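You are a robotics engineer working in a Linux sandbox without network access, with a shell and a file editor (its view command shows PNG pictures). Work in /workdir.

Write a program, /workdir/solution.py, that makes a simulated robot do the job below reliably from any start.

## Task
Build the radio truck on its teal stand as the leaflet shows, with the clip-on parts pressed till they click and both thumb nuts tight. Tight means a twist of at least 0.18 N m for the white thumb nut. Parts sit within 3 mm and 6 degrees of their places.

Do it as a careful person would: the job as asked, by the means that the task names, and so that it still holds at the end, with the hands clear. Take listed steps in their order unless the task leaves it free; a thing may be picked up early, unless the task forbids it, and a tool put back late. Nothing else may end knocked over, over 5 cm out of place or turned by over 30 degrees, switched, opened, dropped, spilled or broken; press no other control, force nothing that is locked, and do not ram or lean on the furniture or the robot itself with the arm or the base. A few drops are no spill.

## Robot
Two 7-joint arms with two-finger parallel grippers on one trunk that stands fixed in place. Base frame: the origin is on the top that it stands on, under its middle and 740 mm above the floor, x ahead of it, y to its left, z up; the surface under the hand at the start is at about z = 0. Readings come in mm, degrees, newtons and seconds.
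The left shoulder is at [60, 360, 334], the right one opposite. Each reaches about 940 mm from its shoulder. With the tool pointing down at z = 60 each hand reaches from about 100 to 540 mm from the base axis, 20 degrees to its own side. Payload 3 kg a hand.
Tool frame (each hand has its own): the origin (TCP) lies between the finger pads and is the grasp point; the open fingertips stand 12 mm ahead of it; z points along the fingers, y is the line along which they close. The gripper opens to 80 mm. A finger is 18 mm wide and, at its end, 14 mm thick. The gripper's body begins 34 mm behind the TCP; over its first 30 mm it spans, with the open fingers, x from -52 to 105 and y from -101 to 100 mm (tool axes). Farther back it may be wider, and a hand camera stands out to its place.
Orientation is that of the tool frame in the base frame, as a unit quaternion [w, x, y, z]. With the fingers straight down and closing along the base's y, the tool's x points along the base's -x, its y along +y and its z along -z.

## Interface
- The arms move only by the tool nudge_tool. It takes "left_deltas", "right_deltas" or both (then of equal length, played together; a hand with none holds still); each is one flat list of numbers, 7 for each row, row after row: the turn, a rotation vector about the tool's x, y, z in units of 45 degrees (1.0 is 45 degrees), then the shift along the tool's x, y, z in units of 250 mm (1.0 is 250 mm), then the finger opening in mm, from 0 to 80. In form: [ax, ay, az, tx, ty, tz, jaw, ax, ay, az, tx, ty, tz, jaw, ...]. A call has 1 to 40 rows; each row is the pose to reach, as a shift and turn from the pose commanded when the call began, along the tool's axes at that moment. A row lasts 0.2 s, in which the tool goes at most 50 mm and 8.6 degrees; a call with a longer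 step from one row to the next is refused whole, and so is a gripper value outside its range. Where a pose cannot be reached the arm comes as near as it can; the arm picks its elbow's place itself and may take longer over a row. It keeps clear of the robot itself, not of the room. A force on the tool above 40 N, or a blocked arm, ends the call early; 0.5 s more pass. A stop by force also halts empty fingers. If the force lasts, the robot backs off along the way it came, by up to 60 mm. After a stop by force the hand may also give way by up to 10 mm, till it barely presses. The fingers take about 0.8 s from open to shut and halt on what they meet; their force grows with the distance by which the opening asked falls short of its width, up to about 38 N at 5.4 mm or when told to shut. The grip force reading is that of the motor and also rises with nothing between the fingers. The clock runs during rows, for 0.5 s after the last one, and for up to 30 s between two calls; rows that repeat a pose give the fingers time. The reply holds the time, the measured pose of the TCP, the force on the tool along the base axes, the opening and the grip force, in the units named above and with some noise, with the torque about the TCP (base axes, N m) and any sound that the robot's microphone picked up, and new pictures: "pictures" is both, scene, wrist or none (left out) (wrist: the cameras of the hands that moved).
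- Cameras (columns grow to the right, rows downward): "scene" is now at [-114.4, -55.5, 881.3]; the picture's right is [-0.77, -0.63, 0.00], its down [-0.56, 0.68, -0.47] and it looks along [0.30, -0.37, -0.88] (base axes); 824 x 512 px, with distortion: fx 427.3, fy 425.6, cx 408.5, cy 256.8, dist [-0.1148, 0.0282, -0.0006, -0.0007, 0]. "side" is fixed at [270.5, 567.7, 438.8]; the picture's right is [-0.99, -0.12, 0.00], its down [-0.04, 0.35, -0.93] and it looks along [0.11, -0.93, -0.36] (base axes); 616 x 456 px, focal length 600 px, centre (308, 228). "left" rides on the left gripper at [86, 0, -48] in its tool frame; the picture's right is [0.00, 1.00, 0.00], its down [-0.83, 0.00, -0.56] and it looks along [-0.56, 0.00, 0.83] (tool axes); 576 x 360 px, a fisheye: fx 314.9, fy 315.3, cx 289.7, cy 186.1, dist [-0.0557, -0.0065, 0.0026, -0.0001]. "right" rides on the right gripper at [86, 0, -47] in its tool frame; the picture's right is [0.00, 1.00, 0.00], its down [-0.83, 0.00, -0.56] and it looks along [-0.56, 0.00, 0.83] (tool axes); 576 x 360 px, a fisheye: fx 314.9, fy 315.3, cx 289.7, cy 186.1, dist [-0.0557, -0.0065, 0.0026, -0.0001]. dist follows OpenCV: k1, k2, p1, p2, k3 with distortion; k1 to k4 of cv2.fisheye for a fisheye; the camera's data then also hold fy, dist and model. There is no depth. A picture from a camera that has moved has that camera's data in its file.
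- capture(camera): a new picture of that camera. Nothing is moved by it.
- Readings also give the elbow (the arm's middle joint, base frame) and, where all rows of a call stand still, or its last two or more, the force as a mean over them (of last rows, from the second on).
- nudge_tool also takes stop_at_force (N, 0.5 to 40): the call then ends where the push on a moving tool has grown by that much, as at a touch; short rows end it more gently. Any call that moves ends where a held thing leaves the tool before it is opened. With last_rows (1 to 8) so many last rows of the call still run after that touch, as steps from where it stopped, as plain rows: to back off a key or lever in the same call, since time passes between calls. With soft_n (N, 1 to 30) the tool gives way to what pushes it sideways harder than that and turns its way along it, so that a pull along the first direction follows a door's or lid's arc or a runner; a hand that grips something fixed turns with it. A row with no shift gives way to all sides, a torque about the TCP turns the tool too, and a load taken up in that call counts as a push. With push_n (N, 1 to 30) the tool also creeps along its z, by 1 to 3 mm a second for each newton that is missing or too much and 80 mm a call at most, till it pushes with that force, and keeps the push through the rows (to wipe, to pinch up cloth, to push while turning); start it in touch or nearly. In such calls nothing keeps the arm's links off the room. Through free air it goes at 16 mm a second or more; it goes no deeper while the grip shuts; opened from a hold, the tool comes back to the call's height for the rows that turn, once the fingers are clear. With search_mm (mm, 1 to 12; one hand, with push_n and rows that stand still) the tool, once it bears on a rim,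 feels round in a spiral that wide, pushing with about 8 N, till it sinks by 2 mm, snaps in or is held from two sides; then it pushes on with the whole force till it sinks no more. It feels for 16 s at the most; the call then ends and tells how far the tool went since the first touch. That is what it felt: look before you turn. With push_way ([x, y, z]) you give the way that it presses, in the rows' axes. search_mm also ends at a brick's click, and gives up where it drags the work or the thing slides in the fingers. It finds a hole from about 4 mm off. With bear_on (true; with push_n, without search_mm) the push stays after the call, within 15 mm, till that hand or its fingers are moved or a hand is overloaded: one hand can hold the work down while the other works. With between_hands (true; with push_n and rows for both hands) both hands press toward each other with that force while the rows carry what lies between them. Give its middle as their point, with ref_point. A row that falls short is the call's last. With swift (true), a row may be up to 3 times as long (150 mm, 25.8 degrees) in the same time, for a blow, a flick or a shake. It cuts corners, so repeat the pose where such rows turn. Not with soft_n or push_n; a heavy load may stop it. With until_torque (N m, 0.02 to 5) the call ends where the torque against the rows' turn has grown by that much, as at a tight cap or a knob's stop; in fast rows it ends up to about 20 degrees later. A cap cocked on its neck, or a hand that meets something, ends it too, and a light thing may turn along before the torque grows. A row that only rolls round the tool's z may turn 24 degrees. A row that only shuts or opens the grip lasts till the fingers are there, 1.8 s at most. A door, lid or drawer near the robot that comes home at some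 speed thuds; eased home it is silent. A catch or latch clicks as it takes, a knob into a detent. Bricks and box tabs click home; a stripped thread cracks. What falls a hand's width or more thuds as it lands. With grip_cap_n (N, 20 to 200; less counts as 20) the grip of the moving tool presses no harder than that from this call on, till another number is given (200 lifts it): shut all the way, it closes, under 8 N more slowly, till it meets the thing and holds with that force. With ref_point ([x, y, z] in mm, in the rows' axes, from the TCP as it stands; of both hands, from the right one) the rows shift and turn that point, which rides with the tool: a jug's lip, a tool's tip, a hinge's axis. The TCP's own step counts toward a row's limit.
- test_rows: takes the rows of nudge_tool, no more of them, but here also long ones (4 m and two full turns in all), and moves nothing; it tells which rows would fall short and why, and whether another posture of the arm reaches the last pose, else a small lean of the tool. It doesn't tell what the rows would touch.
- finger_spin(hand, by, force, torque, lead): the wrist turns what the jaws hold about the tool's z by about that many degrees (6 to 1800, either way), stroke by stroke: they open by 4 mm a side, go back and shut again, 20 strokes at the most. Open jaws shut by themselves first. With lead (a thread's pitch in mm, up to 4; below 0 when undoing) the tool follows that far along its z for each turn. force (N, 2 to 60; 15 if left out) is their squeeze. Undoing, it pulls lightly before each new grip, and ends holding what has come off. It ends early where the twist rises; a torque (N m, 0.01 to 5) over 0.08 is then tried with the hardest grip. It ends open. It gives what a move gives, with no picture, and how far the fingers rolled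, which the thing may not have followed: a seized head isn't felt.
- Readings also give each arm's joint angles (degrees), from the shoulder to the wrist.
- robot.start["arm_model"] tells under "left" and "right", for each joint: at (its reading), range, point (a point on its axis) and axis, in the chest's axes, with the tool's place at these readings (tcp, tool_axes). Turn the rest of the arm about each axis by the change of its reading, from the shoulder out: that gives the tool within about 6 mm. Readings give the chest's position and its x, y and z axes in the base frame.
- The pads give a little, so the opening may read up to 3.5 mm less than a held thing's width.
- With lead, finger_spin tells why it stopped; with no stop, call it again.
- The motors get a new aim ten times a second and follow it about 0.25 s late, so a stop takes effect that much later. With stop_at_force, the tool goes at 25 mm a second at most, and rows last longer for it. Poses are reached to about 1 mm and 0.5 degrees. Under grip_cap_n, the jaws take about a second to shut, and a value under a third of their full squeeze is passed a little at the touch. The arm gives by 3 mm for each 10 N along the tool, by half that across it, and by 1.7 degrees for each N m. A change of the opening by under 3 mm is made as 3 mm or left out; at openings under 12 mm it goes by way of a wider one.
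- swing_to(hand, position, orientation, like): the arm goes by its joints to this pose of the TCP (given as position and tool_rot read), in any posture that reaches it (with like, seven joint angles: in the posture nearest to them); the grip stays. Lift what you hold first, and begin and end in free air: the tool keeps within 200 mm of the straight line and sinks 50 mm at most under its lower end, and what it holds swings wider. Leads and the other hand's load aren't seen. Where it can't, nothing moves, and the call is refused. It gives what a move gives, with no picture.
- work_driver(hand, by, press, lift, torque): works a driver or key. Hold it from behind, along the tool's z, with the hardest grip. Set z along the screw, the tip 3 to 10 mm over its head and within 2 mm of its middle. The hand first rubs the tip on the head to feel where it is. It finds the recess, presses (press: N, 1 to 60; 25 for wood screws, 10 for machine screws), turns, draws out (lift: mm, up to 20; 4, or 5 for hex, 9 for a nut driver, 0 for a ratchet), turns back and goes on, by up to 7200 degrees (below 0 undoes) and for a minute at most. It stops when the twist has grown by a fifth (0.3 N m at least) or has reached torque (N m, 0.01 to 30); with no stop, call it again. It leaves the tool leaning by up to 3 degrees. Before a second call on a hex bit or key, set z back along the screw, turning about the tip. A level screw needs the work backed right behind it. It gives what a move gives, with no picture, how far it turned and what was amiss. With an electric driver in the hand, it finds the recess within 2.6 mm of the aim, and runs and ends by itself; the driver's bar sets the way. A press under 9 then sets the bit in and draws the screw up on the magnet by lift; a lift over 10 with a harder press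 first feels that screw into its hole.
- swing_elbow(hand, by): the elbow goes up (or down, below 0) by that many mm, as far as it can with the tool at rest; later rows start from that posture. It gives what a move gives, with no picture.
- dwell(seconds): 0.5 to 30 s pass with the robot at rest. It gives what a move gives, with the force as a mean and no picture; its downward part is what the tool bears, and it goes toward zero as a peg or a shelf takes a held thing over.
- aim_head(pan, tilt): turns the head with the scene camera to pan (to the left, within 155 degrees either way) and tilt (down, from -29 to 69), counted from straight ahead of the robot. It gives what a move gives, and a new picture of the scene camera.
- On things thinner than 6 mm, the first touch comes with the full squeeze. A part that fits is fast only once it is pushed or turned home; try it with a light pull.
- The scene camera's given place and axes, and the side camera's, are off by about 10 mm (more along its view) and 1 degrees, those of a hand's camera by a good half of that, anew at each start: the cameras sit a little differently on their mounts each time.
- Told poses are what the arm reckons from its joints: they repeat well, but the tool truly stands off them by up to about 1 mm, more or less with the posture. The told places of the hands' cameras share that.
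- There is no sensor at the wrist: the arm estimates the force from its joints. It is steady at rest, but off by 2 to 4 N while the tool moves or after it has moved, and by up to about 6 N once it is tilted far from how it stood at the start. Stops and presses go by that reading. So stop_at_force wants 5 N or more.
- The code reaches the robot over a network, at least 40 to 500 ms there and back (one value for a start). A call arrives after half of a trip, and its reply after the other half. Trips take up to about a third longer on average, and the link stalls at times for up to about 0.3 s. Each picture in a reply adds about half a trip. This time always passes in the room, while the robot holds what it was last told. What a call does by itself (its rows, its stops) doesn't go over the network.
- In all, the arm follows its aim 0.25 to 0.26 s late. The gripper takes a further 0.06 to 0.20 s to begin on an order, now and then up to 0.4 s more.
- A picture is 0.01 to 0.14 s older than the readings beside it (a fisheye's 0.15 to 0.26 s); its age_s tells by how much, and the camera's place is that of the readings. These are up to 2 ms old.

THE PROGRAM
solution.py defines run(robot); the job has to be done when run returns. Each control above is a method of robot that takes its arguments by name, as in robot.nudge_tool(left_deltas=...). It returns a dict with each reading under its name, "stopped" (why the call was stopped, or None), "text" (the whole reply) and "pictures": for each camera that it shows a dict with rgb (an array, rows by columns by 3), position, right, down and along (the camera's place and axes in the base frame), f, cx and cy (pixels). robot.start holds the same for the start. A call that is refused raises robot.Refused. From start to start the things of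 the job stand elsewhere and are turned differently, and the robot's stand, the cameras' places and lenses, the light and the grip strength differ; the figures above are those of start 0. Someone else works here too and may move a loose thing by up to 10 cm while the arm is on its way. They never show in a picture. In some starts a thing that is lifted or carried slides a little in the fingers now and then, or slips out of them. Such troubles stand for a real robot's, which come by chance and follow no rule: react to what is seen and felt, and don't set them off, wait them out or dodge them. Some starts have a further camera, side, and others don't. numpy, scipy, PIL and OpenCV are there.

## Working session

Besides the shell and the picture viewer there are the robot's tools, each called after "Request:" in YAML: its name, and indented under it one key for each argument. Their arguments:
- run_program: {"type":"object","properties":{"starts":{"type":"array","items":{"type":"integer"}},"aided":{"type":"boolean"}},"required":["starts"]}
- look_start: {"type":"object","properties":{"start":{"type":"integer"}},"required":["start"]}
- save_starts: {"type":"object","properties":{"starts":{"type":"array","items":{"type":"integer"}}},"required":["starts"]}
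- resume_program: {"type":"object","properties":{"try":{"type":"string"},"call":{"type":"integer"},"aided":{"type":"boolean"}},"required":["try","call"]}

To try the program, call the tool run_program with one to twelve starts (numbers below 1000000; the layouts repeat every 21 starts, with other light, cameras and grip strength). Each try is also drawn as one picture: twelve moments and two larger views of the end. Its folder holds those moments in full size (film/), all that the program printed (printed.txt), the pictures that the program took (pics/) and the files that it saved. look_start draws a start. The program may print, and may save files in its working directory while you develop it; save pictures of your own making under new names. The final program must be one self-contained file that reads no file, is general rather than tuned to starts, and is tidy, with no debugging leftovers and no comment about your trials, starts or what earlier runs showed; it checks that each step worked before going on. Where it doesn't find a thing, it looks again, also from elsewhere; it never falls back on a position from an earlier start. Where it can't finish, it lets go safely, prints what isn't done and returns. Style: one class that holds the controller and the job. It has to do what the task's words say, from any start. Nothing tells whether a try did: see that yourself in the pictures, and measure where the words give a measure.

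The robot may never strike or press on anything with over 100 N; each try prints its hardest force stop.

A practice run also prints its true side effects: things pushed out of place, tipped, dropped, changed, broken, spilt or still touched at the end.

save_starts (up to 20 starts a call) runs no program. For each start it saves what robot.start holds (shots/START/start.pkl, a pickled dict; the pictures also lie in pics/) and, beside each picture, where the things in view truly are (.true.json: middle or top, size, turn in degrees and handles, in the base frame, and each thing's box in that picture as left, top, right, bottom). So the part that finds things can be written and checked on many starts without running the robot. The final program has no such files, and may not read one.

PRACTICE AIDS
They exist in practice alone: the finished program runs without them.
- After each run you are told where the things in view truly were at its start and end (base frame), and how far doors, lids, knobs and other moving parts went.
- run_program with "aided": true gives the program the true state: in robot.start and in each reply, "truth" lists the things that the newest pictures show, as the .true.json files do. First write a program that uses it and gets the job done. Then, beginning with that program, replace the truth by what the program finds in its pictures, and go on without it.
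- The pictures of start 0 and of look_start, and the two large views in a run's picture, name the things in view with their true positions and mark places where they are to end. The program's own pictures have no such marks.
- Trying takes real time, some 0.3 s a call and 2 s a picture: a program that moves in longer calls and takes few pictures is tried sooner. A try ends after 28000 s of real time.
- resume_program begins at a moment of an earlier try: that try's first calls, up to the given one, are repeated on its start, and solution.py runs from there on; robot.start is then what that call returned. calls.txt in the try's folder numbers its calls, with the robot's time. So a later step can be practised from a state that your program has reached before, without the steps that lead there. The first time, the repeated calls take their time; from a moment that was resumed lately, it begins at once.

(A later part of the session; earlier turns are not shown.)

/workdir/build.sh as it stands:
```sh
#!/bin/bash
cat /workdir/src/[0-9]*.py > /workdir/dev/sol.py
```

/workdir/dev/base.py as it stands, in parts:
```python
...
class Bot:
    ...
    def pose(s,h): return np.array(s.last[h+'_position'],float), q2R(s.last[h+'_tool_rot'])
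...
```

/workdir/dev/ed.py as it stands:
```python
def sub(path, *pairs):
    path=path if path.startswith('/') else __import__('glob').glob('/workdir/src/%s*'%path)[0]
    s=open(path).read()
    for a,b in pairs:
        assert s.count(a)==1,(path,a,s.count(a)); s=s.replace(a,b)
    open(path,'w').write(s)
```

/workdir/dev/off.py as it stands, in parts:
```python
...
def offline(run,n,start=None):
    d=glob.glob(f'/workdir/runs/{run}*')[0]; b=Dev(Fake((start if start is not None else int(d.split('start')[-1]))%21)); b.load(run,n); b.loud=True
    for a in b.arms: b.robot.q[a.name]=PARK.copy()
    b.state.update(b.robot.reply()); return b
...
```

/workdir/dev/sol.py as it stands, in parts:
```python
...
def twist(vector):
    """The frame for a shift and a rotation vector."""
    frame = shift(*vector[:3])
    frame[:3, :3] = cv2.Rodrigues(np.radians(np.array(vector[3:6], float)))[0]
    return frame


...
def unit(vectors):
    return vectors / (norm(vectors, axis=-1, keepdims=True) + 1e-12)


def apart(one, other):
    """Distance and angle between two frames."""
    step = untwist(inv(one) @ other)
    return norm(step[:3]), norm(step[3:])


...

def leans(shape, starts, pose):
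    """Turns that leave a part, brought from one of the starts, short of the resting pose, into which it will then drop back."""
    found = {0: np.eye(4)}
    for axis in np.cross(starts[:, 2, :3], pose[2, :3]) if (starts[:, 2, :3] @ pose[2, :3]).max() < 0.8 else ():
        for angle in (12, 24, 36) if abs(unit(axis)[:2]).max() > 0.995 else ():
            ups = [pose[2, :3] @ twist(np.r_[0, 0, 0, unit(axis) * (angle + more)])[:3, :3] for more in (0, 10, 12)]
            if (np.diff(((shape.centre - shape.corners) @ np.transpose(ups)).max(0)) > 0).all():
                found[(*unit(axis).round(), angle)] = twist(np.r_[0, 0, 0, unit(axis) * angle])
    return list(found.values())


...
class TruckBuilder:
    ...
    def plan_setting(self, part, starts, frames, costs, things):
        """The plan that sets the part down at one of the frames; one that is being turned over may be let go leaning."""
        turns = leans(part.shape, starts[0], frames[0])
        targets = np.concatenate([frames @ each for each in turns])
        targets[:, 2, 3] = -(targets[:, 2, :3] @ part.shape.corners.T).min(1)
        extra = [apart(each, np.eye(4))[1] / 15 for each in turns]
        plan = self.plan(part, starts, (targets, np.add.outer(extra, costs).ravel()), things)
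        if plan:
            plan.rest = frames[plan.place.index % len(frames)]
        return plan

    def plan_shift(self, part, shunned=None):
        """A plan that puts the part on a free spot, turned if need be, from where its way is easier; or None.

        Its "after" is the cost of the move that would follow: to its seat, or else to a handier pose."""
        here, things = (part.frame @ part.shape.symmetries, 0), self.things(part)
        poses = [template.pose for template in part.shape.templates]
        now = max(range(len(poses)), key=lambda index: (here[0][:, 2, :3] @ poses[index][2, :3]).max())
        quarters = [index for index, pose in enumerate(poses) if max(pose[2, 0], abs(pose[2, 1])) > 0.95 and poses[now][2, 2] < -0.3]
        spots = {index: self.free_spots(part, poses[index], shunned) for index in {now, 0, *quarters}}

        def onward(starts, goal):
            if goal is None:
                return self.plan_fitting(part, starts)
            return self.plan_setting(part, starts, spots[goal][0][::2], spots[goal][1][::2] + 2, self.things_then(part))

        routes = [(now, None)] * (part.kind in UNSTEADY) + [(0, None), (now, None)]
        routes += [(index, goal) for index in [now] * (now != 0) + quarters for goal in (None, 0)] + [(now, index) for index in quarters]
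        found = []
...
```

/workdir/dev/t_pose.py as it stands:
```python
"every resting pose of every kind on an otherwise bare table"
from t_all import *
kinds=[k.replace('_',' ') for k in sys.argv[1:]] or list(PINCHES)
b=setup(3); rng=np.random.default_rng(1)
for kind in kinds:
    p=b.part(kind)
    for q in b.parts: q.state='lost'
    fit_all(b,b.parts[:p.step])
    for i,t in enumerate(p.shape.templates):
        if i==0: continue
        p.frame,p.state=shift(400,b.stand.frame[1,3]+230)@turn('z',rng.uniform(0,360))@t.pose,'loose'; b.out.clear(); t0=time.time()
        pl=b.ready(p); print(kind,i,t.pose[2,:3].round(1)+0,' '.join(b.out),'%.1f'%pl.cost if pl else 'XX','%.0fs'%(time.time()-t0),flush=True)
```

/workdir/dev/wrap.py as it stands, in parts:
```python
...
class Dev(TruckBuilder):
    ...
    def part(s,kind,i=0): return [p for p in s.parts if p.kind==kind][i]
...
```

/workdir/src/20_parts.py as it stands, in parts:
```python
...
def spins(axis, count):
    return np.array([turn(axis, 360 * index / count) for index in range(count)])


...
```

```bash
cd /workdir; cat src/75_seat.py src/55_find.py
```

```text
    # ------------------------------------------------------------ pressing

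    def plan_touch(self, arm, place, frames, neighbour=PARK, shunned=None):
        """How the arm best brings its shut fingers down to one of the tool frames, given in the place's frame; or None.

        If a point is shunned, the hand leaves room round it for the other one."""
        frames = place @ frames
        relief = make_relief(self.things(), self.fixtures, frames[:, :2, 3])
        costs = room_costs(relief, shift(z=3) @ frames, 0, TOUCHING)[0]
        if shunned is not None:
            points = PALM @ frames[:, :3, :3].transpose(0, 2, 1) + frames[:, None, :3, 3]
            wrists = frames[:, :3, 3] - 207 * frames[:, :3, 2]
            costs += (np.maximum(0, 90 - norm(points[..., :2] - shunned[:2], axis=2).min(1))
                      + np.maximum(0, 175 - norm(wrists[:, :2] - shunned[:2], axis=1)) / 3) / 30
        plan = self.approach(arm, frames, costs, neighbour=neighbour)
        if plan:
            plan.arm, plan.frame, plan.opening = arm, inv(place) @ plan.goal, 0
        return plan

    def far_post(self, part):
        return -90 * np.sign(part.seat[0, 3]), 0, 65.2

    def plan_steadying(self, part, arm, posture):
        """How the other hand holds the far end of the chassis down while the arm stands in this posture."""
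        return self.plan_touch(self.other(arm), part.carrier.frame, touch_frames(self.far_post(part), 3), posture)

    def reach_down(self, plan, goal):
        """Brings the hovering hand's fingertips just over the spot that they are to press."""
        self.set_jaw(plan.arm, plan.opening)
        return (self.glide(plan.arm, shift(z=12) @ goal) and self.glide(plan.arm, shift(z=2) @ goal, rest=2, stop_at_force=12)
                or self.shun(plan.arm, plan))

    def steady(self, part, arm):
        """Rests the other hand on the far post if pressing the part would tip the chassis.

        Gives the (arm, frame) pairs that are to push along with the arm, or None if the other hand can't get there."""
        if part.kind not in OUTBOARD:
            return []
        plan = self.plan_steadying(part, arm, self.joints(arm))
        self.note("steady", plan and plan.cost)
        if plan and self.hover_beside(plan.arm, plan) and self.reach_down(plan, plan.goal):
            return [(plan.arm, plan.goal)]
        return None

    def push(self, hands, level):
        """Pushes each (arm, frame) down and eases off. Tells whether the first sank to the level; if so, it pushes till a click."""
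        clicks = self.clicks()
        for first, last, rows in ((2, 17, 7), (19, 23, 3), (25, 29, 3)):
            forces = np.r_[np.linspace(first, last, rows), last, last]
            reply = self.play([(arm, [shift(*give(goal, force)) @ goal for force in forces]) for arm, goal in hands], stop_at_force=32)
            self.note("pushed", *[x for arm, goal in hands for x in (self.tool(arm)[:3, 3] - goal[:3, 3], self.force(arm)[2])])
            sunk, borne = self.tool(hands[0][0])[2, 3] < level, max(self.state[arm.name + "_contact_force"][2] for arm, _ in hands)
            if reply["stopped"] or self.clicks() > clicks or borne > 27 or not sunk:
                break
        self.play([(arm, list(between(arm.aim, shift(z=0.5) @ goal, (0.3, 0.6, 1, 1)))) for arm, goal in hands])
        return sunk

    def peck(self, arm, goal, helpers):
        """Lifts the held part off the studs and winds it lightly down toward the goal. Gives how far above that it bears."""
        shares = np.r_[np.arange(1, 15) / 14, 1, 1]
        heights = np.r_[7, 7, 7, 7, 4.7 - 4.5 * shares]
        circles = np.r_[np.zeros(4), 0.8 * (1 - shares ** 2) * np.exp(16j * shares)]
        frames = [shift(step.real, step.imag, height) @ goal for step, height in zip(circles, heights)]
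        frames[:2] = [shift(z=goal[2, 3] + 7 - arm.aim[2, 3]) @ arm.aim] * 2
        along = [(helper, [shift(z=0.35 * (min(height, 5) - 3)) @ rest for height in heights]) for helper, rest in helpers]
        self.play([(arm, frames)] + along, stop_at_force=22)
        return self.tool(arm)[2, 3] - goal[2, 3]

    def clip(self, part, arm, goal, again):
        """Feels for the studs with the held part till it sinks onto them, and presses it on.

        The first time, the expected height of the studs is trusted; again, only what is felt.
        Tells whether it was pressed, and whether it sank."""
        clicks, helpers, top = self.clicks(), self.steady(part, arm), -np.inf if again else STUD
        if helpers is not None or part.kind not in TOPPLING:
            heights = []
            places, deepest = peck_places(), (np.inf, None)
            while places:
                place = places.pop(0)
                height = self.peck(arm, shift(*place) @ goal, helpers or [])
                top, deepest = max(top, height), min(deepest, (height, place), key=lambda pair: pair[0])
                heights.append(height)
                if height < top - 1.4 or self.clicks() > clicks:
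                    break
                if deepest[0] < top - 1.4:
                    places, deepest = [deepest[1]] + places, (np.inf, None)
            self.note("pecks", heights, "at", place @ goal[:3, :3], (self.tool(arm)[:3, 3] - goal[:3, 3]) * [1, 1, 0] @ goal[:3, :3])
        rest = shift(*self.tool(arm)[:3, 3] - goal[:3, 3]) @ goal
        sunk = helpers is not None and self.push([(arm, rest)] + helpers, goal[2, 3] + 1.6)
        self.park(self.other(arm))
        part.home = self.clicks() > clicks
        return helpers is not None, sunk

    def plan_thumbing(self, part):
        plans = []
        for arm in self.arms:
            post = apply(part.carrier.frame, self.far_post(part)) if part.kind in OUTBOARD else None
            plan = self.plan_touch(arm, part.frame, touch_frames(*PRESSES[part.kind]), shunned=post)
            if plan and post is not None:
                helper = self.plan_steadying(part, arm, plan.posture)
                plan.cost += helper.cost if helper else np.inf
            plans += [plan] if plan and np.isfinite(plan.cost) else []
        return min(plans, key=lambda plan: plan.cost, default=None)

    def thumb(self, part):
        """Presses a part that rests on its seat home with the fingertips; if it does not click, it is to be taken off again."""
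        plan, clicks = self.plan_thumbing(part), self.clicks()
        if plan and self.hover(plan.arm, plan):
            self.note("thumb", part.kind, plan.arm.name, plan.cost, untwist(plan.frame @ inv(DOWN)))
            goal = self.sight(part, [self.look(plan.arm)]) @ plan.frame
            helpers = self.steady(part, plan.arm) if self.reach_down(plan, goal) else None
            if helpers is not None:
                self.push([(plan.arm, goal)] + helpers, goal[2, 3] + 2.5)
            self.park(self.other(plan.arm))
            self.retreat(plan.arm)
        part.home = self.clicks() > clicks
        if not part.home:
            part.state = "loose"

    # ------------------------------------------------------------ seating parts

    def preview(self, part, plan):
        """Pictures of the seat taken with the empty hand from where it will bring the part, which would hide it."""
        arm, views = plan.arm, []
        if part.kind in HIDING and self.hover(arm, plan.place):
            arm.jaw = plan.width + 2 * plan.slack
            for height in (60, 30, 15):
                self.glide(arm, shift(z=height + ENTRIES.get(part.kind, 4)) @ plan.place.goal)
                views.append(self.look(arm))
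        return views

    def align(self, arm, heights, views):
        """Brings the held part down over its seat in stages, looking at both. Gives the seat as it was seen, or None."""
        part = arm.load
        for stage, height in enumerate(heights):
            views += [self.check_grip(arm)] if stage else []
            seat = self.sight(part, views)
            if not self.glide(arm, shift(z=height) @ seat @ part.grip, rest=2, **{"stop_at_force": 10} if height < 20 else {}):
                return None
        return seat

    def sink(self, arm, goal, force=6):
        """Lets the held part gently down to the goal. Gives how far from that it came to rest."""
        self.glide(arm, goal, pace=3, rest=2, stop_at_force=force)
        self.note("sink", self.tool(arm)[:3, 3] - goal[:3, 3], self.force(arm))
        return self.tool(arm)[:3, 3] - goal[:3, 3]

    def lower(self, arm, seat, height):
        """Lets the held part down to this height over its seat, circling where it catches. Tells whether it got there."""
        part, held = arm.load, seat @ arm.load.grip
        for entry, radii in [(ENTRIES[part.kind], (1.5, 2.8, 0))] + [(LEDGE, (1, 1.7, 0))] * (part.kind == "body"):
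            level = max(height, entry - 5)
            for radius in radii:
                x, y, caught = self.sink(arm, shift(z=level) @ held)
                if caught < (2.6 if level < 3 else 1.5) and not (level > 3 and self.tipped(part, seat, self.look(arm))):
                    held = shift(0.7 * x, 0.7 * y) @ held
                    break
                if not radius:
                    return False
                rim = shift(z=max(entry, level + caught) - 1.3)
                self.play([(arm, [rim @ step @ held for step in spiral(radius)])], stop_at_force=15)
        return level == height or any(self.sink(arm, shift(z=height) @ held, force)[2] < most for force, most in ((6, 1.5), (9, 3.5)))

    def tighten(self, arm, part, seat):
        """Spins the nut, which is between the fingers on its thread, down till it is tight."""
        arm.load, part.frame, part.state, turns = None, self.seat_frame(part), "fitted", 0
        rise = arm.aim[2, 3] - (seat @ part.grip)[2, 3]
        for torque in (0.25, 0.25, 0.25, 0.25, 0.2):
            reply = self.call("finger_spin", hand=arm.name, by=720, force=20, torque=torque, lead=PITCH)
            arm.aim, arm.jaw = self.tool(arm), self.state[arm.name + "_gripper_width"]
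            turns += reply.get("fingers rolled", 0) / 360
            self.note("spin", turns, untwist(inv(seat) @ arm.aim)[:3])
            if reply["stopped"]:
                part.home = "twist" in reply["stopped"]
                break
            centre = apply(seat, part.grip[:3, 3]) + [0, 0, max(0, rise - turns * PITCH)]
            self.glide(arm, shift(*centre - arm.aim[:3, 3]) @ arm.aim, rest=2)
        self.set_jaw(arm, part.width + 14)
        self.retreat(arm)

    def retighten(self, part):
        """Takes hold of a nut that is on its post but not yet tight, and spins it on."""
        plan = self.plan_fitting(part)
        if plan and self.hover(plan.arm, plan.place):
            seat, part.grip = self.sight(part, [self.look(plan.arm)]), inv(part.frame) @ plan.place.goal
            self.set_jaw(plan.arm, plan.width + 14)
            if self.glide(plan.arm, shift(z=1.5) @ seat @ part.grip, rest=2, stop_at_force=10):
                self.tighten(plan.arm, part, seat)
                self.inspect(part, [self.look(plan.arm)])

    def deliver(self, part, plan, views):
        """Carries the held part to its place, seats it, presses or screws it home if it can, and lets go."""
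        arm, entry, view = plan.arm, ENTRIES.get(part.kind, 4), self.carry(plan)
        if not view:
            return None
        views.append(view)
        part.grip = part.shape.symmetries[plan.place.index] @ part.grip
        for again in (False, True, True):
            seat = self.align(arm, (entry + 25, entry + 7, entry + 3)[2 * again:], views)
            if seat is None:
                break
            if part.kind in CLIPPED:
                pressed, sunk = self.clip(part, arm, seat @ part.grip, again)
                seated = part.home or (part.kind not in TOPPLING and (again or sunk or not pressed))
                if not (pressed or seated):
                    break
            else:
                seated = self.lower(arm, seat, THREAD if part.kind == "nut" else 2 if part.kind in AXLES else 0)
            if seated:
                if part.kind == "nut":
                    self.tighten(arm, part, seat)
                else:
                    self.let_go(arm, plan.slack, "fitted", self.seat_frame(part))
                return (part.home and part.kind in CLIPPED) or self.inspect(part, [self.look(arm)])
            self.glide(arm, shift(z=entry + 7) @ seat @ part.grip, pace=6)
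            views.append(self.check_grip(arm, knocked=True))
        self.shun(arm, plan.place)
        return self.put_back(plan)

    # ------------------------------------------------------------ keeping track of the parts

    def open_table(self, chart, border):
        points = np.dstack([chart.grid, np.full(chart.seen.shape, 5)])
        free = depths(self.easel, points.reshape(-1, 3)).min(1).reshape(chart.seen.shape) > 0
        return free & (points[..., 1] > self.wall - 10) & (points[..., 1] < border)

    def listed(self, places, kind, frame):
        """Whether this place of a part is among the (kind, frame) pairs."""
        shape = self.kit[kind]
        return any(each == kind and norm(apply(place - frame, shape.middle)) < 4
                   and min(apart(place, turned)[1] for turned in frame @ shape.symmetries) < 15 for each, place in places)

    def doubt(self, kind, frame, earlier):
        """How much speaks against a find: it reaches into the leaflet, has been looked for there in vain, has another side up
        than before, or the earlier pictures show it there already although no such part lay there."""
        shape = self.kit[kind]
        middle = apply(frame, shape.middle)
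        if (depths(self.easel, apply(frame, shape.skin[::3])).min(1) < -4).mean() > 0.15:
            return 1
        if self.listed(self.phantoms, kind, frame):
            return 0.5
        ups = [part.frame[2, :3] for part in self.parts if part.kind == kind and part.state == "lost" and part.frame is not None]
        turned = 0.12 * all(((frame @ shape.symmetries)[:, 2, :3] @ up).max() < 0.9 for up in ups) - 0.04 if ups else 0
        if any(each is shape and norm(apply(place, shape.middle) - middle) < 25 for each, place in self.first_places):
            return turned
        return turned + max(0, support(best_views(earlier, middle, 4), shape, frame, self.first_places)[0] - 0.12) * 2

    def assign(self, chart, views, border, tumbled, earlier=()):
        """Gives the lost parts the places at which the chart shows them."""
        kinds, allowed = [part.kind for part in self.parts if part.state == "lost"], self.open_table(chart, border)
        for kind, frame, merit in find_parts(chart, views, self.kit, kinds, self.things(), allowed, tumbled,
                                             lambda kind, frame: self.doubt(kind, frame, earlier)):
            part = next(part for part in self.parts if part.kind == kind and part.state == "lost")
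            if tumbled or merit < 0.8:
                self.note("found", kind, merit, apply(frame, part.shape.middle), frame[2, :3])
            part.frame, part.state = frame, "loose"
            part.views = best_views(views, apply(frame, part.shape.middle), 5)
        self.sort_axles()

    def sort_axles(self):
        """Swaps the axles' places if the gear is seen on the one taken for the plain one."""
        geared, plain = axles = [part for part in self.parts if part.kind in AXLES]
        if geared.state == plain.state == "loose":
            frames = [right_way(axle.views, geared.shape, axle.frame, self.things(axle)) for axle in axles]
            gears = [mark_support(axle.views, geared.shape, frame, self.things(axle)) for axle, frame in zip(axles, frames)]
            self.note("gears", gears)
            if gears[1] > gears[0] + 0.2:
                plain.frame, geared.frame = frames
                plain.views, geared.views = geared.views, plain.views

    def take_stock(self):
        """Finds the wall, the leaflets and the parts."""
        views = self.look_round()
        x, y = self.stand.frame[:2, 3]
        chart = make_map(views, (-30, y - 620), (x + 340, y + 470))
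        self.set_room(find_wall(chart, y - 450) or self.wall, find_easels(chart, x + 150) or [(x + 170, -1500, 1500)], self.border)
        for step, (kind, carrier, place) in enumerate(STEPS):
            carrier = next(part for part in self.parts + [self.stand] if part.kind == carrier)
            self.parts.append(Record(kind=kind, shape=self.kit[kind], carrier=carrier, seat=shift(*place), step=step,
                                     state="lost", home=False, frame=None, tries=0))
        self.assign(chart, views, self.border - 15, False)
        self.first_views, self.first_places = views, self.things()

    def seek(self, part):
        """Looks for a lost part round where it was last seen, then all over the table. Tells whether it was found."""
        if part.frame is not None and part.carrier.state == "fitted" and apart(part.frame, self.seat_frame(part))[0] < 90:
            self.inspect(part, [])
        x, y = self.stand.frame[:2, 3]
        whole = np.array([-30, self.wall - 60]), np.array([x + 340, self.border + 220])
        areas = [(*whole, 340), (*whole, 260)]
        if part.frame is not None:
            middle = apply(part.frame, part.shape.middle)[:2]
            areas.insert(0, (middle - 125 - part.shape.radius, middle + 125 + part.shape.radius, 250))
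        for low, high, distance in areas:
            if part.state != "lost":
                break
            cells, views = self.table_cells(low, high), []
            wanted = np.full(len(cells), 3.5)
            for arm in self.by_reach((low + high) / 2):
                if np.maximum(wanted, 0).sum() > 0.3 * len(cells):
                    views += self.survey(arm, cells, wanted, distance)
            self.review(views)
            self.assign(make_map(views, low, high, self.truck()), views, self.border + 220, True,
                        self.first_views if distance != 260 and part.frame is not None else ())
            self.note("seek", part.kind, len(views), [each.kind for each in self.parts if each.state == "lost"])
        if part.state == "lost":
            self.phantoms = [(kind, frame) for kind, frame in self.phantoms if kind != part.kind]
        return part.state != "lost"

    def review(self, views):
        """Counts those loose parts as lost that the pictures should show and do not."""
        for part in self.parts:
            near = part.state == "loose" and best_views(views, apply(part.frame, part.shape.middle), 4)
            if near and support(near, part.shape, part.frame, self.things(part))[1] > 60:
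                merit = merit_of(near, part.shape, settle(near, part.shape, part.frame, self.things(part)), self.things(part))
                if merit < 0.5:
                    self.note("review", part.kind, merit)
                if merit < 0.28:
                    part.state = "lost"

    def check_place(self, part, views):
        """Refits a loose part to new pictures. Tells whether it still lies about where it was thought to; else it is lost.

        A single picture has to show it well if it was just put there, and counts for nothing against a place found twice."""
        others, single = self.things(part), len(views) == 1
        least = (0.5 if single and not part.views else 0.4) - 0.1 * bool(part.shape.gleam)
        if support(views, part.shape, part.frame, others)[1] < 15:
            return True
        frame = pin_down(views, part.shape, part.frame, others, 6, 0.04)
        merit = merit_of(views, part.shape, frame, others)
        if merit_of(part.views, part.shape, frame, others) > merit_of(part.views, part.shape, part.frame, others) - 0.25:
            views = part.views[-6:] + views
            frame = pin_down(views, part.shape, frame, others, 1.5, 0.02)
        self.note("place", part.kind, merit, untwist(inv(part.frame) @ frame), len(views))
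        if merit < least and not (single and self.listed(self.missed, part.kind, part.frame)):
            part.state = "lost"
            (self.missed if single else self.phantoms).append((part.kind, part.frame))
            return False
        frame = right_way(views, part.shape, frame, others, part.frame[2, :3])
        part.frame, part.views = min(frame @ part.shape.symmetries, key=lambda each: apart(each, part.frame)[1]), views
        return True

    def check_grip(self, arm, knocked=False):
        """Takes a picture, and follows the held part if it has slid in the fingers, by its weight or by a knock."""
        part, view = arm.load, self.look(arm)
        slide = track(view, part.marks, 30 if knocked else 5, self.truck())
        if not np.allclose(slide, np.eye(4)):
            self.note("SLID", untwist(slide)[[0, 2, 4]])
        part.grip = part.grip @ inv(slide)
        part.marks = imprint(view, part.shape, view.tool @ inv(part.grip), self.truck())
        view.blockers.append((part.shape, view.tool @ inv(part.grip)))
        return view

    def locate(self, part, views):
        """The part's seat as the pictures show it, by its carrier and all that is clipped to that."""
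        carrier = part.carrier
        group = [carrier] + [each for each in self.parts if each.home and each.carrier is carrier and each.kind in CLIPPED]
        members = [(each.shape, each.seat if each is not carrier else np.eye(4)) for each in group]
        frame = fit(views, members, carrier.frame, (1.5, 1.5, 0.7, 0.3, 0.3, 0.7), others=self.things(*group))
        self.note("carrier", untwist(inv(carrier.frame) @ frame), support(views, carrier.shape, frame, self.things(carrier)))
        return frame @ part.seat

    def sight(self, part, views):
        """The seat to aim at: its place from the pictures, its height as known. Also follows the truck's play on the stand's pins."""
        seat, known = self.locate(part, views), self.seat_frame(part)
        if part.carrier.kind == "chassis":
            turning = self.stand.frame @ turn("z", 0.3 * untwist(inv(known) @ seat)[5]) @ inv(self.stand.frame)
            for each in self.parts:
                each.frame = turning @ each.frame if each.state == "fitted" else each.frame
        return shift(z=known[2, 3] - seat[2, 3]) @ seat

    def tipped(self, part, seat, view):
        """Whether the picture shows the truck tipped over the stand's edge toward the held part's seat."""
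        correction, scores = seat @ inv(self.seat_frame(part)), []
        view.blockers.append((part.shape, view.tool @ inv(part.grip)))
        angles = np.array([angle for angle in np.arange(-7.5, 8, 0.5) if angle * part.seat[0, 3] >= 0])
        for angle in angles:
            edge = self.stand.frame @ shift(42 * np.sign(angle), 0, 33)
            truck = [(shape, correction @ edge @ turn("y", angle) @ inv(edge) @ frame) for shape, frame in self.truck()]
            scores.append(sum(np.prod(support([view], *member, truck[:index] + truck[index + 1:], 0.4))
                              for index, member in enumerate(truck)))
        self.note("tipped", np.round(scores[::2]).astype(int).tolist())
        return np.max(scores, where=abs(angles) > 1.7, initial=0) > 1.2 * np.max(scores, where=abs(angles) < 1.2, initial=0) + 10

    def inspect(self, part, views):
        """Makes sure that a part is on its seat, from more sides if these pictures leave doubt.

        If it is not, it counts as loose where it is seen, or as lost."""
        others, slack = self.things(part), 8 if part.kind == "nut" else 5.5 if part.kind in CLIPPED else 3.5
        for closely in (False, True):
            views = self.look_closely(part) if closely else views
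            if not views:
                continue
            seat = self.locate(part, views)
            frame, merit = find_near(views, part.shape, seat, others)
            play = np.clip(untwist(inv(seat) @ frame), -1.5, 1.5) * [1, 1, 0, 0, 0, 1]
            out = depths(part.shape, apply(inv(seat @ twist(play)) @ frame, part.shape.corners)).min(1).max()
            self.note("inspect", part.kind, out, merit, untwist(inv(seat) @ frame))
            if out < slack and merit > (0.3 if closely else 0.4):
                part.frame, part.state = self.seat_frame(part), "fitted"
                part.home = part.home or part.kind not in CLIPPED + ("nut",)
                return
            part.frame, part.state, part.views = frame, "loose" if merit > 0.45 else "lost", views
        part.home = False
```

```bash
cd /workdir/dev; cat > /tmp/e1.py <<'EOF'
from ed import *
sub('45_', ('''def leans(shape, starts, pose):
    """Turns that leave a part, brought from one of the starts, short of the resting pose, into which it will then drop back."""
    found = {0: np.eye(4)}
    for axis in np.cross(starts[:, 2, :3], pose[2, :3]) if (starts[:, 2, :3] @ pose[2, :3]).max() < 0.8 else ():
        for angle in (12, 24, 36) if abs(unit(axis)[:2]).max() > 0.995 else ():
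            ups = [pose[2, :3] @ twist(np.r_[0, 0, 0, unit(axis) * (angle + more)])[:3, :3] for more in (0, 10, 12)]
            if (np.diff(((shape.centre - shape.corners) @ np.transpose(ups)).max(0)) > 0).all():
                found[(*unit(axis).round(), angle)] = twist(np.r_[0, 0, 0, unit(axis) * angle])
''','''def drops_back(shape, pose, axis, angles):
    """Whether a part that is leant out of a resting pose about one of its axes is still rising through these angles."""
    ups = [pose[2, :3] @ twist(np.r_[0, 0, 0, unit(axis) * angle])[:3, :3] for angle in angles]
    return (np.diff(((shape.centre - shape.corners) @ np.transpose(ups)).max(0)) > 0).all()


def rests_firmly(shape, pose):
    return all(drops_back(shape, pose, axis, (7, 9)) for axis in spins("z", 12)[:, 0, :3] @ pose[:3, :3])


def leans(shape, starts, pose):
    """Turns that leave a part, brought from one of the starts, short of the resting pose, into which it will then drop back."""
    found = {0: np.eye(4)}
    for axis in np.cross(starts[:, 2, :3], pose[2, :3]) if (starts[:, 2, :3] @ pose[2, :3]).max() < 0.8 else ():
        for angle in (12, 24, 36) if abs(unit(axis)[:2]).max() > 0.995 else ():
            if drops_back(shape, pose, axis, (angle, angle + 10, angle + 12)):
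                found[(*unit(axis).round(), angle)] = twist(np.r_[0, 0, 0, unit(axis) * angle])
'''))
sub('60_', ('''        quarters = [index for index, pose in enumerate(poses) if max(pose[2, 0], abs(pose[2, 1])) > 0.95 and poses[now][2, 2] < -0.3]
''','''        quarters = [index for index, pose in enumerate(poses)
                    if poses[now][2, 2] < -0.3 and abs(pose[2, 2]) < 0.3 and rests_firmly(part.shape, pose)]
'''), ('''one that is being turned over may be let go leaning."""
        turns = leans(part.shape, starts[0], frames[0])
        targets = np.concatenate([frames @ each for each in turns])
        targets[:, 2, 3] = -(targets[:, 2, :3] @ part.shape.corners.T).min(1)
        extra = [apart(each, np.eye(4))[1] / 15 for each in turns]
''','''one that is being turned over may be let go leaning,
        and if it has to turn very far also a finger's width above the table."""
        turns = leans(part.shape, starts[0], frames[0])
        turns, rises = zip(*[(each, 0) for each in turns] + [(turns[-1], 14)] * int(starts[0][0, 2, :3] @ frames[0, 2, :3] < -0.5))
        targets = np.concatenate([frames @ each for each in turns])
        targets[:, 2, 3] = np.repeat(rises, len(frames)) - (targets[:, 2, :3] @ part.shape.corners.T).min(1)
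        extra = [apart(each, np.eye(4))[1] / 15 + rise / 4 for each, rise in zip(turns, rises)]
'''))
EOF
../py /tmp/e1.py 2>&1 | tail -3 || true; cat ed.py; cd ..; ./build.sh
```

```text
def sub(path, *pairs):
    path=path if path.startswith('/') else __import__('glob').glob('/workdir/src/%s*'%path)[0]
    s=open(path).read()
    for a,b in pairs:
        assert s.count(a)==1,(path,a,s.count(a)); s=s.replace(a,b)
    open(path,'w').write(s)
```

```bash
cd /workdir/dev; cp /tmp/e1.py e1.py; ../py e1.py; rm e1.py; cd ..; ./build.sh; grep -c rests_firmly dev/sol.py; cd dev; nproc; (timeout 500 ../py t_pose.py seat bumper bull_bar > /tmp/a1.txt 2>&1 &) ; timeout 500 ../py t_pose.py motor cab > /tmp/a2.txt 2>&1; cat /tmp/a1.txt /tmp/a2.txt | cut -c1-160
```

```text
2
2
seat 1 [1.  0.  0.1] >seat:l2.5/0.3[001] 0.3 2s
seat 2 [-1.  0.  0.] >seat:l2.7/0.3[001] 0.3 2s
seat 3 [0. 1. 0.] >seat:l3.3/0.3[001] 0.3 2s
seat 4 [ 0. -1.  0.] >seat:l3.4/0.5[001] 0.5 2s
seat 5 [-0.7  0.  -0.7] >seat:l0.1/12.1 >seat:l10.1/0.3[001] 0.3 7s
bumper 1 [1. 0. 0.] >bump:l2.5/1.7[001] 1.7 3s
bumper 2 [-1.  0.  0.]  2.5 0s
bumper 3 [-0.2  1.   0. ] >bump:l3.4/1.3[001] 1.3 2s
bumper 4 [-0.2 -1.   0. ] >bump:l3.6/1.6[001] 1.2 2s
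bumper 5 [ 0.  0. -1.] >bump:l3.1/3.4[-100] >bump:r3.1/1.7[001] 1.7 7s
bull bar 1 [1. 0. 0.]  2.7 2s
bull bar 2 [-1.  0.  0.] >bull:r2.9/1.1[001] 1.1 3s
bull bar 3 [0.2 1.  0. ] >bull:l4.0/1.1[001] 1.1 3s
bull bar 4 [ 0.2 -1.   0. ] >bull:l0.7/6.1 >bull:l4.0/1.1[001] 1.1 6s
bull bar 5 [ 0.8  0.  -0.5] >bull:l5.5/1.1[001] 1.1 5s
motor 1 [ 0.4 -0.8  0.4] >moto:r2.1/1.6[001] 1.6 3s
motor 2 [-0.4 -0.8  0.4] >moto:l1.9/1.6[001] 1.6 3s
motor 3 [ 1.   0.  -0.1] >moto:l3.7/1.5[001] 1.5 2s
motor 4 [-1.   0.  -0.1] >moto:l3.0/1.8[001] 1.8 2s
motor 5 [ 0. -1.  0.] >moto:r2.9/1.5[001] 1.5 3s
motor 6 [0. 1. 0.]  2.6 0s
motor 7 [ 0.4  0.  -0.9] >moto:r1.7/6.5[100] >moto:l4.6/1.7[001] 1.7 9s
motor 8 [-0.4  0.  -0.9] >moto:r1.8/5.2[-100] >moto:l3.2/1.7[001] 1.7 13s
motor 9 [ 0.  0. -1.] >moto:l3.3/5.7[100] >moto:r3.7/1.7[001] 1.7 7s
cab 1 [1. 0. 0.] >cab:r2.9/1.6[001] 1.6 5s
cab 2 [0. 1. 0.] >cab:r3.8/0.2[001] 0.2 3s
cab 3 [ 0. -1.  0.] >cab:l3.7/0.2[001] 0.2 4s
cab 4 [-0.9  0.  -0.4] >cab:l3.5/0.5[001] 0.2 4s
cab 5 [-0.2  0.  -1. ] >cab:l3.1/4.4[100] >cab:r2.4/1.3[001] 1.3 16s
cab 6 [ 0.1  0.  -1. ] >cab:r2.9/3.9[100] >cab:l2.0/0.6[001] 0.4 12sTraceback (most recent call last):
  File "/workdir/dev/e1.py", line 2, in <module>
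    sub('45_', ('''def leans(shape, starts, pose):
    ~~~^^^^^^^^^^^^^^^^^^^^^^^^^^^^^^^^^^^^^^^^^^^
        """Turns that leave a part, brought from one of the starts, short of the resting pose, into which it will then drop back."""
        ^^^^^^^^^^^^^^^^^^^^^^^^^^^^^^^^^^^^^^^^^^^^^^^^^^^^^^^^^^^^^^^^^^^^^^^^^^^^^^^^^^^^^^^^^^^^^^^^^^^^^^^^^^^^^^^^^^^^^^^^^^^^
    ...<22 lines>...
                    found[(*unit(axis).round(), angle)] = twist(np.r_[0, 0, 0, unit(axis) * angle])
                    ^^^^^^^^^^^^^^^^^^^^^^^^^^^^^^^^^^^^^^^^^^^^^^^^^^^^^^^^^^^^^^^^^^^^^^^^^^^^^^^
    '''))
    ^^^^^
  File "/workdir/dev/ed.py", line 5, in sub
    assert s.count(a)==1,(path,a,s.count(a)); s=s.replace(a,b)
           ^^^^^^^^^^^^^
AssertionError: ('/workdir/src/45_grip.py', 'def leans(shape, starts, pose):\n    """Turns that leave a part, brought from one of the starts, short of the resting pose, into which it will then drop back."""\n    found = {0: np.eye(4)}\n    for axis in np.cross(starts[:, 2, :3], pose[2, :3]) if (starts[:, 2, :3] @ pose[2, :3]).max() < 0.8 else ():\n        for angle in (12, 24, 36) if abs(unit(axis)[:2]).max() > 0.995 else ():\n            ups = [pose[2, :3] @ twist(np.r_[0, 0, 0, unit(axis) * (angle + more)])[:3, :3] for more in (0, 10, 12)]\n            if (np.diff(((shape.centre - shape.corners) @ np.transpose(ups)).max(0)) > 0).all():\n                found[(*unit(axis).round(), angle)] = twist(np.r_[0, 0, 0, unit(axis) * angle])\n', 0)
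```

```bash
cd /workdir
cd dev; timeout 280 ../py t_all.py 0 10 2>&1 | cut -c1-220 | tail -8; cd ..; cp dev/full.py solution.py; cat dev/full.py; pgrep -fa "t_pose|t_all"
```

```text
0 [ 324.56 -299.25] 151s 472MB >aeri:l0.4/0.2 >plai:r1.2/0.4 >gear:r0.9/0.0 >cab:r3.0/0.4 >rece:r1.6/0.7 >batt:l1.5/0.7 >beac:l3.7/0.3 >chas:r1.4/1.1 >exha:r1.9/2.6 >nut:l2.8/1.1 >nut:l2.0/0.3 >bump:r2.0/1.3 (117s) >bull
10 [325.71  -0.72] 71s 472MB >plai:l0.3/0.0 >seat:r0.6/0.1 >bull:r0.3/2.5 >roll:r3.2/4.2 >exha:r1.2/2.7 (10s) >chas:l4.6/1.0 >moto:r0.8/1.5 >rece:r2.3/0.4 >bump:l0.8/1.2 DRAG:nut:l2.3[118.  68.] >nut:l0.9/0.4 NUT=l0.4(34
import sys,os; sys.path.insert(0,'/workdir/dev')
from wrap import *
run=runner(lambda b: b.build())
```

Request:
run_program:
  starts: [42,45,52,48,54,56]
  aided: true

```text
start 42: the program ran to its end; ended at 3361 s after 1451 calls; force stops 0; side effects: none; picture: runs/067_start42/film.png
truly, at the start (base frame, mm): truck chassis middle [148.0, -654.0, 33.0], turned 62.0 degrees; truck battery middle [476.0, -225.0, 9.0], turned 69.0 degrees; plain axle middle [259.0, -236.0, 28.0], turned 0.0 degrees; geared axle middle [355.0, -148.0, 27.0], turned -10.0 degrees; truck body middle [342.0, -565.0, 18.0], turned -103.0 degrees; spare wheel middle [494.0, 17.0, 9.0], turned 78.0 degrees; truck motor middle [412.0, -339.0, 10.0], turned 166.0 degrees; radio receiver middle [279.0, -414.0, 8.0], turned -80.0 degrees; truck bumper middle [398.0, -400.0, 7.0], turned 92.0 degrees; bull bar middle [620.0, -656.0, 13.0], turned -31.0 degrees; white thumb nut middle [200.0, -397.0, 7.0], turned 59.0 degrees; white thumb nut middle [465.0, -383.0, 7.0], turned -6.0 degrees; truck seat middle [534.0, -621.0, 17.0], turned -95.0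 degrees; roll bar middle [397.0, -16.0, 6.0], turned -97.0 degrees; truck aerial middle [433.0, -158.0, 46.0], turned -67.0 degrees; exhaust stack middle [230.0, -150.0, 7.0], turned 173.0 degrees
truly, at the end (base frame, mm): truck chassis middle [325.0, -300.0, 67.0], turned -90.0 degrees; truck battery middle [325.0, -291.0, 51.0], turned 90.0 degrees; plain axle middle [325.0, -372.0, 53.0], turned -90.0 degrees; geared axle middle [326.0, -229.0, 53.0], turned -90.0 degrees; truck body middle [325.0, -299.0, 74.0], turned -91.0 degrees; spare wheel middle [327.0, -211.0, 79.0], turned 1.0 degrees; truck motor middle [329.0, -243.0, 52.0], turned -90.0 degrees; radio receiver middle [325.0, -337.0, 50.0], turned -90.0 degrees; truck bumper middle [326.0, -186.0, 49.0], turned -90.0 degrees; bull bar middle [325.0, -415.0, 62.0], turned -90.0 degrees; white thumb nut middle [325.0, -390.0, 95.0], turned 116.0 degrees; white thumb nut middle [326.0, -210.0, 95.0], turned 175.0 degrees; truck seat middle [325.0, -289.0, 91.0], turned -91.0 degrees; roll bar middle [326.0, -252.0, 100.0], turned 89.0 degrees; truck aerial middle [341.0, -353.0, 134.0], turned -124.0 degrees; exhaust stack middle [309.0, -352.0, 109.0], turned -12.0 degrees
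The receiver slipped out of the fingers.
The truck is built.
calls 1446 2267 s cpu 294 MB 580

start 45: the program ran to its end; ended at 2165 s after 917 calls; force stops 0; side effects: none; picture: runs/067_start45/film.png
truly, at the start (base frame, mm): truck chassis middle [255.0, -206.0, 33.0], turned 89.0 degrees; truck battery middle [454.0, -134.0, 9.0], turned 172.0 degrees; plain axle middle [510.0, 281.0, 27.0], turned 166.0 degrees; geared axle middle [220.0, 255.0, 27.0], turned 111.0 degrees; truck body middle [352.0, -249.0, 18.0], turned -96.0 degrees; spare wheel middle [393.0, 221.0, 9.0], turned 73.0 degrees; truck motor middle [87.0, 35.0, 10.0], turned -165.0 degrees; radio receiver middle [471.0, 98.0, 8.0], turned -148.0 degrees; truck bumper middle [488.0, -226.0, 7.0], turned 163.0 degrees; bull bar middle [422.0, -440.0, 13.0], turned 18.0 degrees; white thumb nut middle [113.0, -71.0, 7.0], turned -133.0 degrees; white thumb nut middle [388.0, 154.0, 7.0], turned 152.0 degrees; truck seat middle [339.0, -95.0, 17.0], turned 25.0 degrees; roll bar middle [452.0, -49.0, 6.0], turned -119.0 degrees; truck aerial middle [359.0, 88.0, 46.0], turned -95.0 degrees; exhaust stack middle [112.0, -168.0, 7.0], turned -55.0 degrees
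truly, at the end (base frame, mm): truck chassis middle [325.0, 0.0, 67.0], turned -91.0 degrees; truck battery middle [325.0, 10.0, 51.0], turned 89.0 degrees; plain axle middle [324.0, -71.0, 53.0], turned -90.0 degrees; geared axle middle [326.0, 72.0, 53.0], turned 90.0 degrees; truck body middle [325.0, 2.0, 74.0], turned -90.0 degrees; spare wheel middle [326.0, 90.0, 79.0], turned 72.0 degrees; truck motor middle [328.0, 58.0, 52.0], turned -91.0 degrees; radio receiver middle [324.0, -37.0, 50.0], turned -91.0 degrees; truck bumper middle [326.0, 115.0, 49.0], turned -92.0 degrees; bull bar middle [324.0, -114.0, 62.0], turned -91.0 degrees; white thumb nut middle [324.0, -90.0, 95.0], turned -107.0 degrees; white thumb nut middle [326.0, 90.0, 95.0], turned -58.0 degrees; truck seat middle [325.0, 12.0, 91.0], turned -90.0 degrees; roll bar middle [325.0, 49.0, 100.0], turned 90.0 degrees; truck aerial middle [341.0, -52.0, 134.0], turned 72.0 degrees; exhaust stack middle [309.0, -52.0, 109.0], turned -29.0 degrees
The truck is built.
calls 917 1417 s cpu 239 MB 560

start 52: the program ran to its end; ended at 2483 s after 1099 calls; force stops 0; side effects: none; picture: runs/067_start52/film.png
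truly, at the start (base frame, mm): truck chassis middle [247.0, -359.0, 33.0], turned -81.0 degrees; truck battery middle [477.0, 31.0, 9.0], turned 41.0 degrees; plain axle middle [358.0, 174.0, 27.0], turned 178.0 degrees; geared axle middle [119.0, 196.0, 27.0], turned 22.0 degrees; truck body middle [346.0, -268.0, 18.0], turned -91.0 degrees; spare wheel middle [500.0, 310.0, 9.0], turned -143.0 degrees; truck motor middle [284.0, 253.0, 10.0], turned 130.0 degrees; radio receiver middle [125.0, -32.0, 8.0], turned -87.0 degrees; truck bumper middle [499.0, -318.0, 7.0], turned 161.0 degrees; bull bar middle [431.0, -209.0, 13.0], turned 91.0 degrees; white thumb nut middle [446.0, -35.0, 7.0], turned 172.0 degrees; white thumb nut middle [16.0, -257.0, 7.0], turned 1.0 degrees; truck seat middle [325.0, -107.0, 17.0], turned -168.0 degrees; roll bar middle [250.0, -25.0, 6.0], turned -108.0 degrees; truck aerial middle [408.0, 259.0, 46.0], turned -88.0 degrees; exhaust stack middle [259.0, 155.0, 7.0], turned -38.0 degrees
truly, at the end (base frame, mm): truck chassis middle [244.0, 83.0, 26.0], turned -123.0 degrees; truck battery middle [325.0, 6.0, 47.0], turned 91.0 degrees; plain axle middle [145.0, -143.0, 27.0], turned -90.0 degrees; geared axle middle [119.0, 196.0, 27.0], turned 22.0 degrees; truck body middle [346.0, -268.0, 18.0], turned -91.0 degrees; spare wheel middle [500.0, 310.0, 9.0], turned -143.0 degrees; truck motor middle [288.0, 123.0, 29.0], turned -123.0 degrees; radio receiver middle [313.0, -107.0, 11.0], turned -145.0 degrees; truck bumper middle [499.0, -318.0, 7.0], turned 161.0 degrees; bull bar middle [431.0, -209.0, 13.0], turned 91.0 degrees; white thumb nut middle [446.0, -35.0, 7.0], turned 172.0 degrees; white thumb nut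 middle [16.0, -257.0, 7.0], turned 1.0 degrees; truck seat middle [429.0, -278.0, 17.0], turned -89.0 degrees; roll bar middle [432.0, -398.0, 6.0], turned 60.0 degrees; truck aerial middle [408.0, 259.0, 46.0], turned -88.0 degrees; exhaust stack middle [445.0, 174.0, 7.0], turned 60.0 degrees
Not fitted: receiver, geared axle, plain axle, bumper, bull bar, body, spare wheel, nut, nut, roll bar, seat, exhaust, aerial, cab, beacon, beacon
calls 1098 1650 s cpu 533 MB 607

start 48: the program ran to its end; ended at 2695 s after 1147 calls; force stops 0; side effects: none; picture: runs/067_start48/film.png
truly, at the start (base frame, mm): truck chassis middle [202.0, -655.0, 33.0], turned 96.0 degrees; truck battery middle [153.0, 54.0, 9.0], turned -68.0 degrees; plain axle middle [433.0, 15.0, 27.0], turned 47.0 degrees; geared axle middle [15.0, -164.0, 27.0], turned 133.0 degrees; truck body middle [291.0, -527.0, 18.0], turned -92.0 degrees; spare wheel middle [282.0, -54.0, 9.0], turned -122.0 degrees; truck motor middle [369.0, -346.0, 10.0], turned 140.0 degrees; radio receiver middle [427.0, -251.0, 8.0], turned 105.0 degrees; truck bumper middle [161.0, -99.0, 7.0], turned 176.0 degrees; bull bar middle [395.0, -464.0, 13.0], turned 23.0 degrees; white thumb nut middle [99.0, -521.0, 7.0], turned 7.0 degrees; white thumb nut middle [178.0, -265.0, 7.0], turned -5.0 degrees; truck seat middle [402.0, -596.0, 17.0], turned -20.0 degrees; roll bar middle [397.0, -176.0, 6.0], turned -167.0 degrees; truck aerial middle [424.0, -117.0, 46.0], turned -94.0 degrees; exhaust stack middle [224.0, 51.0, 7.0], turned -130.0 degrees
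truly, at the end (base frame, mm): truck chassis middle [275.0, -250.0, 67.0], turned -90.0 degrees; truck battery middle [275.0, -241.0, 51.0], turned 90.0 degrees; plain axle middle [275.0, -322.0, 53.0], turned -90.0 degrees; geared axle middle [276.0, -178.0, 53.0], turned -90.0 degrees; truck body middle [276.0, -249.0, 74.0], turned -90.0 degrees; spare wheel middle [276.0, -161.0, 79.0], turned 142.0 degrees; truck motor middle [279.0, -193.0, 52.0], turned -89.0 degrees; radio receiver middle [275.0, -287.0, 50.0], turned -91.0 degrees; truck bumper middle [276.0, -136.0, 49.0], turned -91.0 degrees; bull bar middle [275.0, -365.0, 62.0], turned -90.0 degrees; white thumb nut middle [275.0, -340.0, 95.0], turned 127.0 degrees; white thumb nut middle [276.0, -160.0, 95.0], turned 17.0 degrees; truck seat middle [276.0, -239.0, 91.0], turned -91.0 degrees; roll bar middle [276.0, -202.0, 100.0], turned 88.0 degrees; truck aerial middle [292.0, -303.0, 134.0], turned -44.0 degrees; exhaust stack middle [260.0, -303.0, 109.0], turned -38.0 degrees
The motor slipped out of the fingers.
The nut slipped out of the fingers.
The truck is built.
calls 1145 1735 s cpu 315 MB 570

start 54: the program ran to its end; ended at 2081 s after 895 calls; force stops 1, the hardest at 40 N; side effects: none; picture: runs/067_start54/film.png
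truly, at the start (base frame, mm): truck chassis middle [240.0, -313.0, 33.0], turned 82.0 degrees; truck battery middle [497.0, 334.0, 9.0], turned 21.0 degrees; plain axle middle [152.0, 119.0, 27.0], turned -77.0 degrees; geared axle middle [375.0, 235.0, 27.0], turned 4.0 degrees; truck body middle [335.0, -289.0, 18.0], turned -90.0 degrees; spare wheel middle [413.0, 118.0, 9.0], turned 69.0 degrees; truck motor middle [422.0, 17.0, 10.0], turned 97.0 degrees; radio receiver middle [489.0, -186.0, 8.0], turned -170.0 degrees; truck bumper middle [276.0, 153.0, 7.0], turned 166.0 degrees; bull bar middle [82.0, -176.0, 13.0], turned -137.0 degrees; white thumb nut middle [134.0, 18.0, 7.0], turned -29.0 degrees; white thumb nut middle [174.0, -104.0, 7.0], turned 88.0 degrees; truck seat middle [226.0, -125.0, 17.0], turned 104.0 degrees; roll bar middle [437.0, -57.0, 6.0], turned 62.0 degrees; truck aerial middle [470.0, 227.0, 46.0], turned -68.0 degrees; exhaust stack middle [239.0, -28.0, 7.0], turned -141.0 degrees
truly, at the end (base frame, mm): truck chassis middle [325.0, 0.0, 67.0], turned -90.0 degrees; truck battery middle [325.0, 10.0, 51.0], turned -90.0 degrees; plain axle middle [324.0, -72.0, 53.0], turned -90.0 degrees; geared axle middle [325.0, 72.0, 53.0], turned -90.0 degrees; truck body middle [325.0, 1.0, 74.0], turned -90.0 degrees; spare wheel middle [325.0, 89.0, 79.0], turned -35.0 degrees; truck motor middle [328.0, 57.0, 52.0], turned -90.0 degrees; radio receiver middle [325.0, -37.0, 50.0], turned -90.0 degrees; truck bumper middle [326.0, 114.0, 49.0], turned -90.0 degrees; bull bar middle [324.0, -115.0, 62.0], turned -90.0 degrees; white thumb nut middle [325.0, 90.0, 95.0], turned -87.0 degrees; white thumb nut middle [324.0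, -90.0, 95.0], turned 117.0 degrees; truck seat middle [325.0, 11.0, 91.0], turned -91.0 degrees; roll bar middle [325.0, 48.0, 100.0], turned 90.0 degrees; truck aerial middle [341.0, -53.0, 134.0], turned 111.0 degrees; exhaust stack middle [309.0, -53.0, 109.0], turned -71.0 degrees
The truck is built.
calls 895 1324 s cpu 194 MB 562

start 56: the program ran to its end; ended at 3044 s after 1391 calls; force stops 0; side effects: none; picture: runs/067_start56/film.png
truly, at the start (base frame, mm): truck chassis middle [207.0, -367.0, 33.0], turned -89.0 degrees; truck battery middle [230.0, 4.0, 9.0], turned -120.0 degrees; plain axle middle [152.0, 147.0, 27.0], turned -75.0 degrees; geared axle middle [227.0, 248.0, 27.0], turned -103.0 degrees; truck body middle [351.0, -433.0, 18.0], turned 92.0 degrees; spare wheel middle [454.0, -148.0, 9.0], turned -150.0 degrees; truck motor middle [165.0, -3.0, 10.0], turned -135.0 degrees; radio receiver middle [473.0, 67.0, 8.0], turned 91.0 degrees; truck bumper middle [385.0, 130.0, 7.0], turned -21.0 degrees; bull bar middle [119.0, -156.0, 13.0], turned -68.0 degrees; white thumb nut middle [137.0, 64.0, 7.0], turned -40.0 degrees; white thumb nut middle [468.0, -24.0, 7.0], turned -145.0 degrees; truck seat middle [445.0, -262.0, 17.0], turned 69.0 degrees; roll bar middle [464.0, 195.0, 6.0], turned -109.0 degrees; truck aerial middle [496.0, 127.0, 46.0], turned -104.0 degrees; exhaust stack middle [310.0, 60.0, 7.0], turned 175.0 degrees
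truly, at the end (base frame, mm): truck chassis middle [325.0, -49.0, 67.0], turned -91.0 degrees; truck battery middle [325.0, -40.0, 51.0], turned -91.0 degrees; plain axle middle [324.0, -121.0, 53.0], turned -91.0 degrees; geared axle middle [326.0, 23.0, 53.0], turned -91.0 degrees; truck body middle [325.0, -48.0, 74.0], turned -91.0 degrees; spare wheel middle [327.0, 40.0, 79.0], turned -151.0 degrees; truck motor middle [329.0, 8.0, 52.0], turned -91.0 degrees; radio receiver middle [324.0, -86.0, 50.0], turned 88.0 degrees; truck bumper middle [327.0, 65.0, 49.0], turned -91.0 degrees; bull bar middle [323.0, -164.0, 62.0], turned -91.0 degrees; white thumb nut middle [326.0, 41.0, 95.0], turned -145.0 degrees; white thumb nut middle [324.0, -139.0, 95.0], turned -133.0 degrees; truck seat middle [445.0, -262.0, 17.0], turned 69.0 degrees; roll bar middle [328.0, 26.0, 94.0], turned 91.0 degrees; truck aerial middle [496.0, 127.0, 46.0], turned -104.0 degrees; exhaust stack middle [411.0, 272.0, 7.0], turned -180.0 degrees
The nut slipped out of the fingers.
Not fitted: roll bar, seat, exhaust, aerial, cab, beacon, beacon
calls 1390 2025 s cpu 296 MB 618
```

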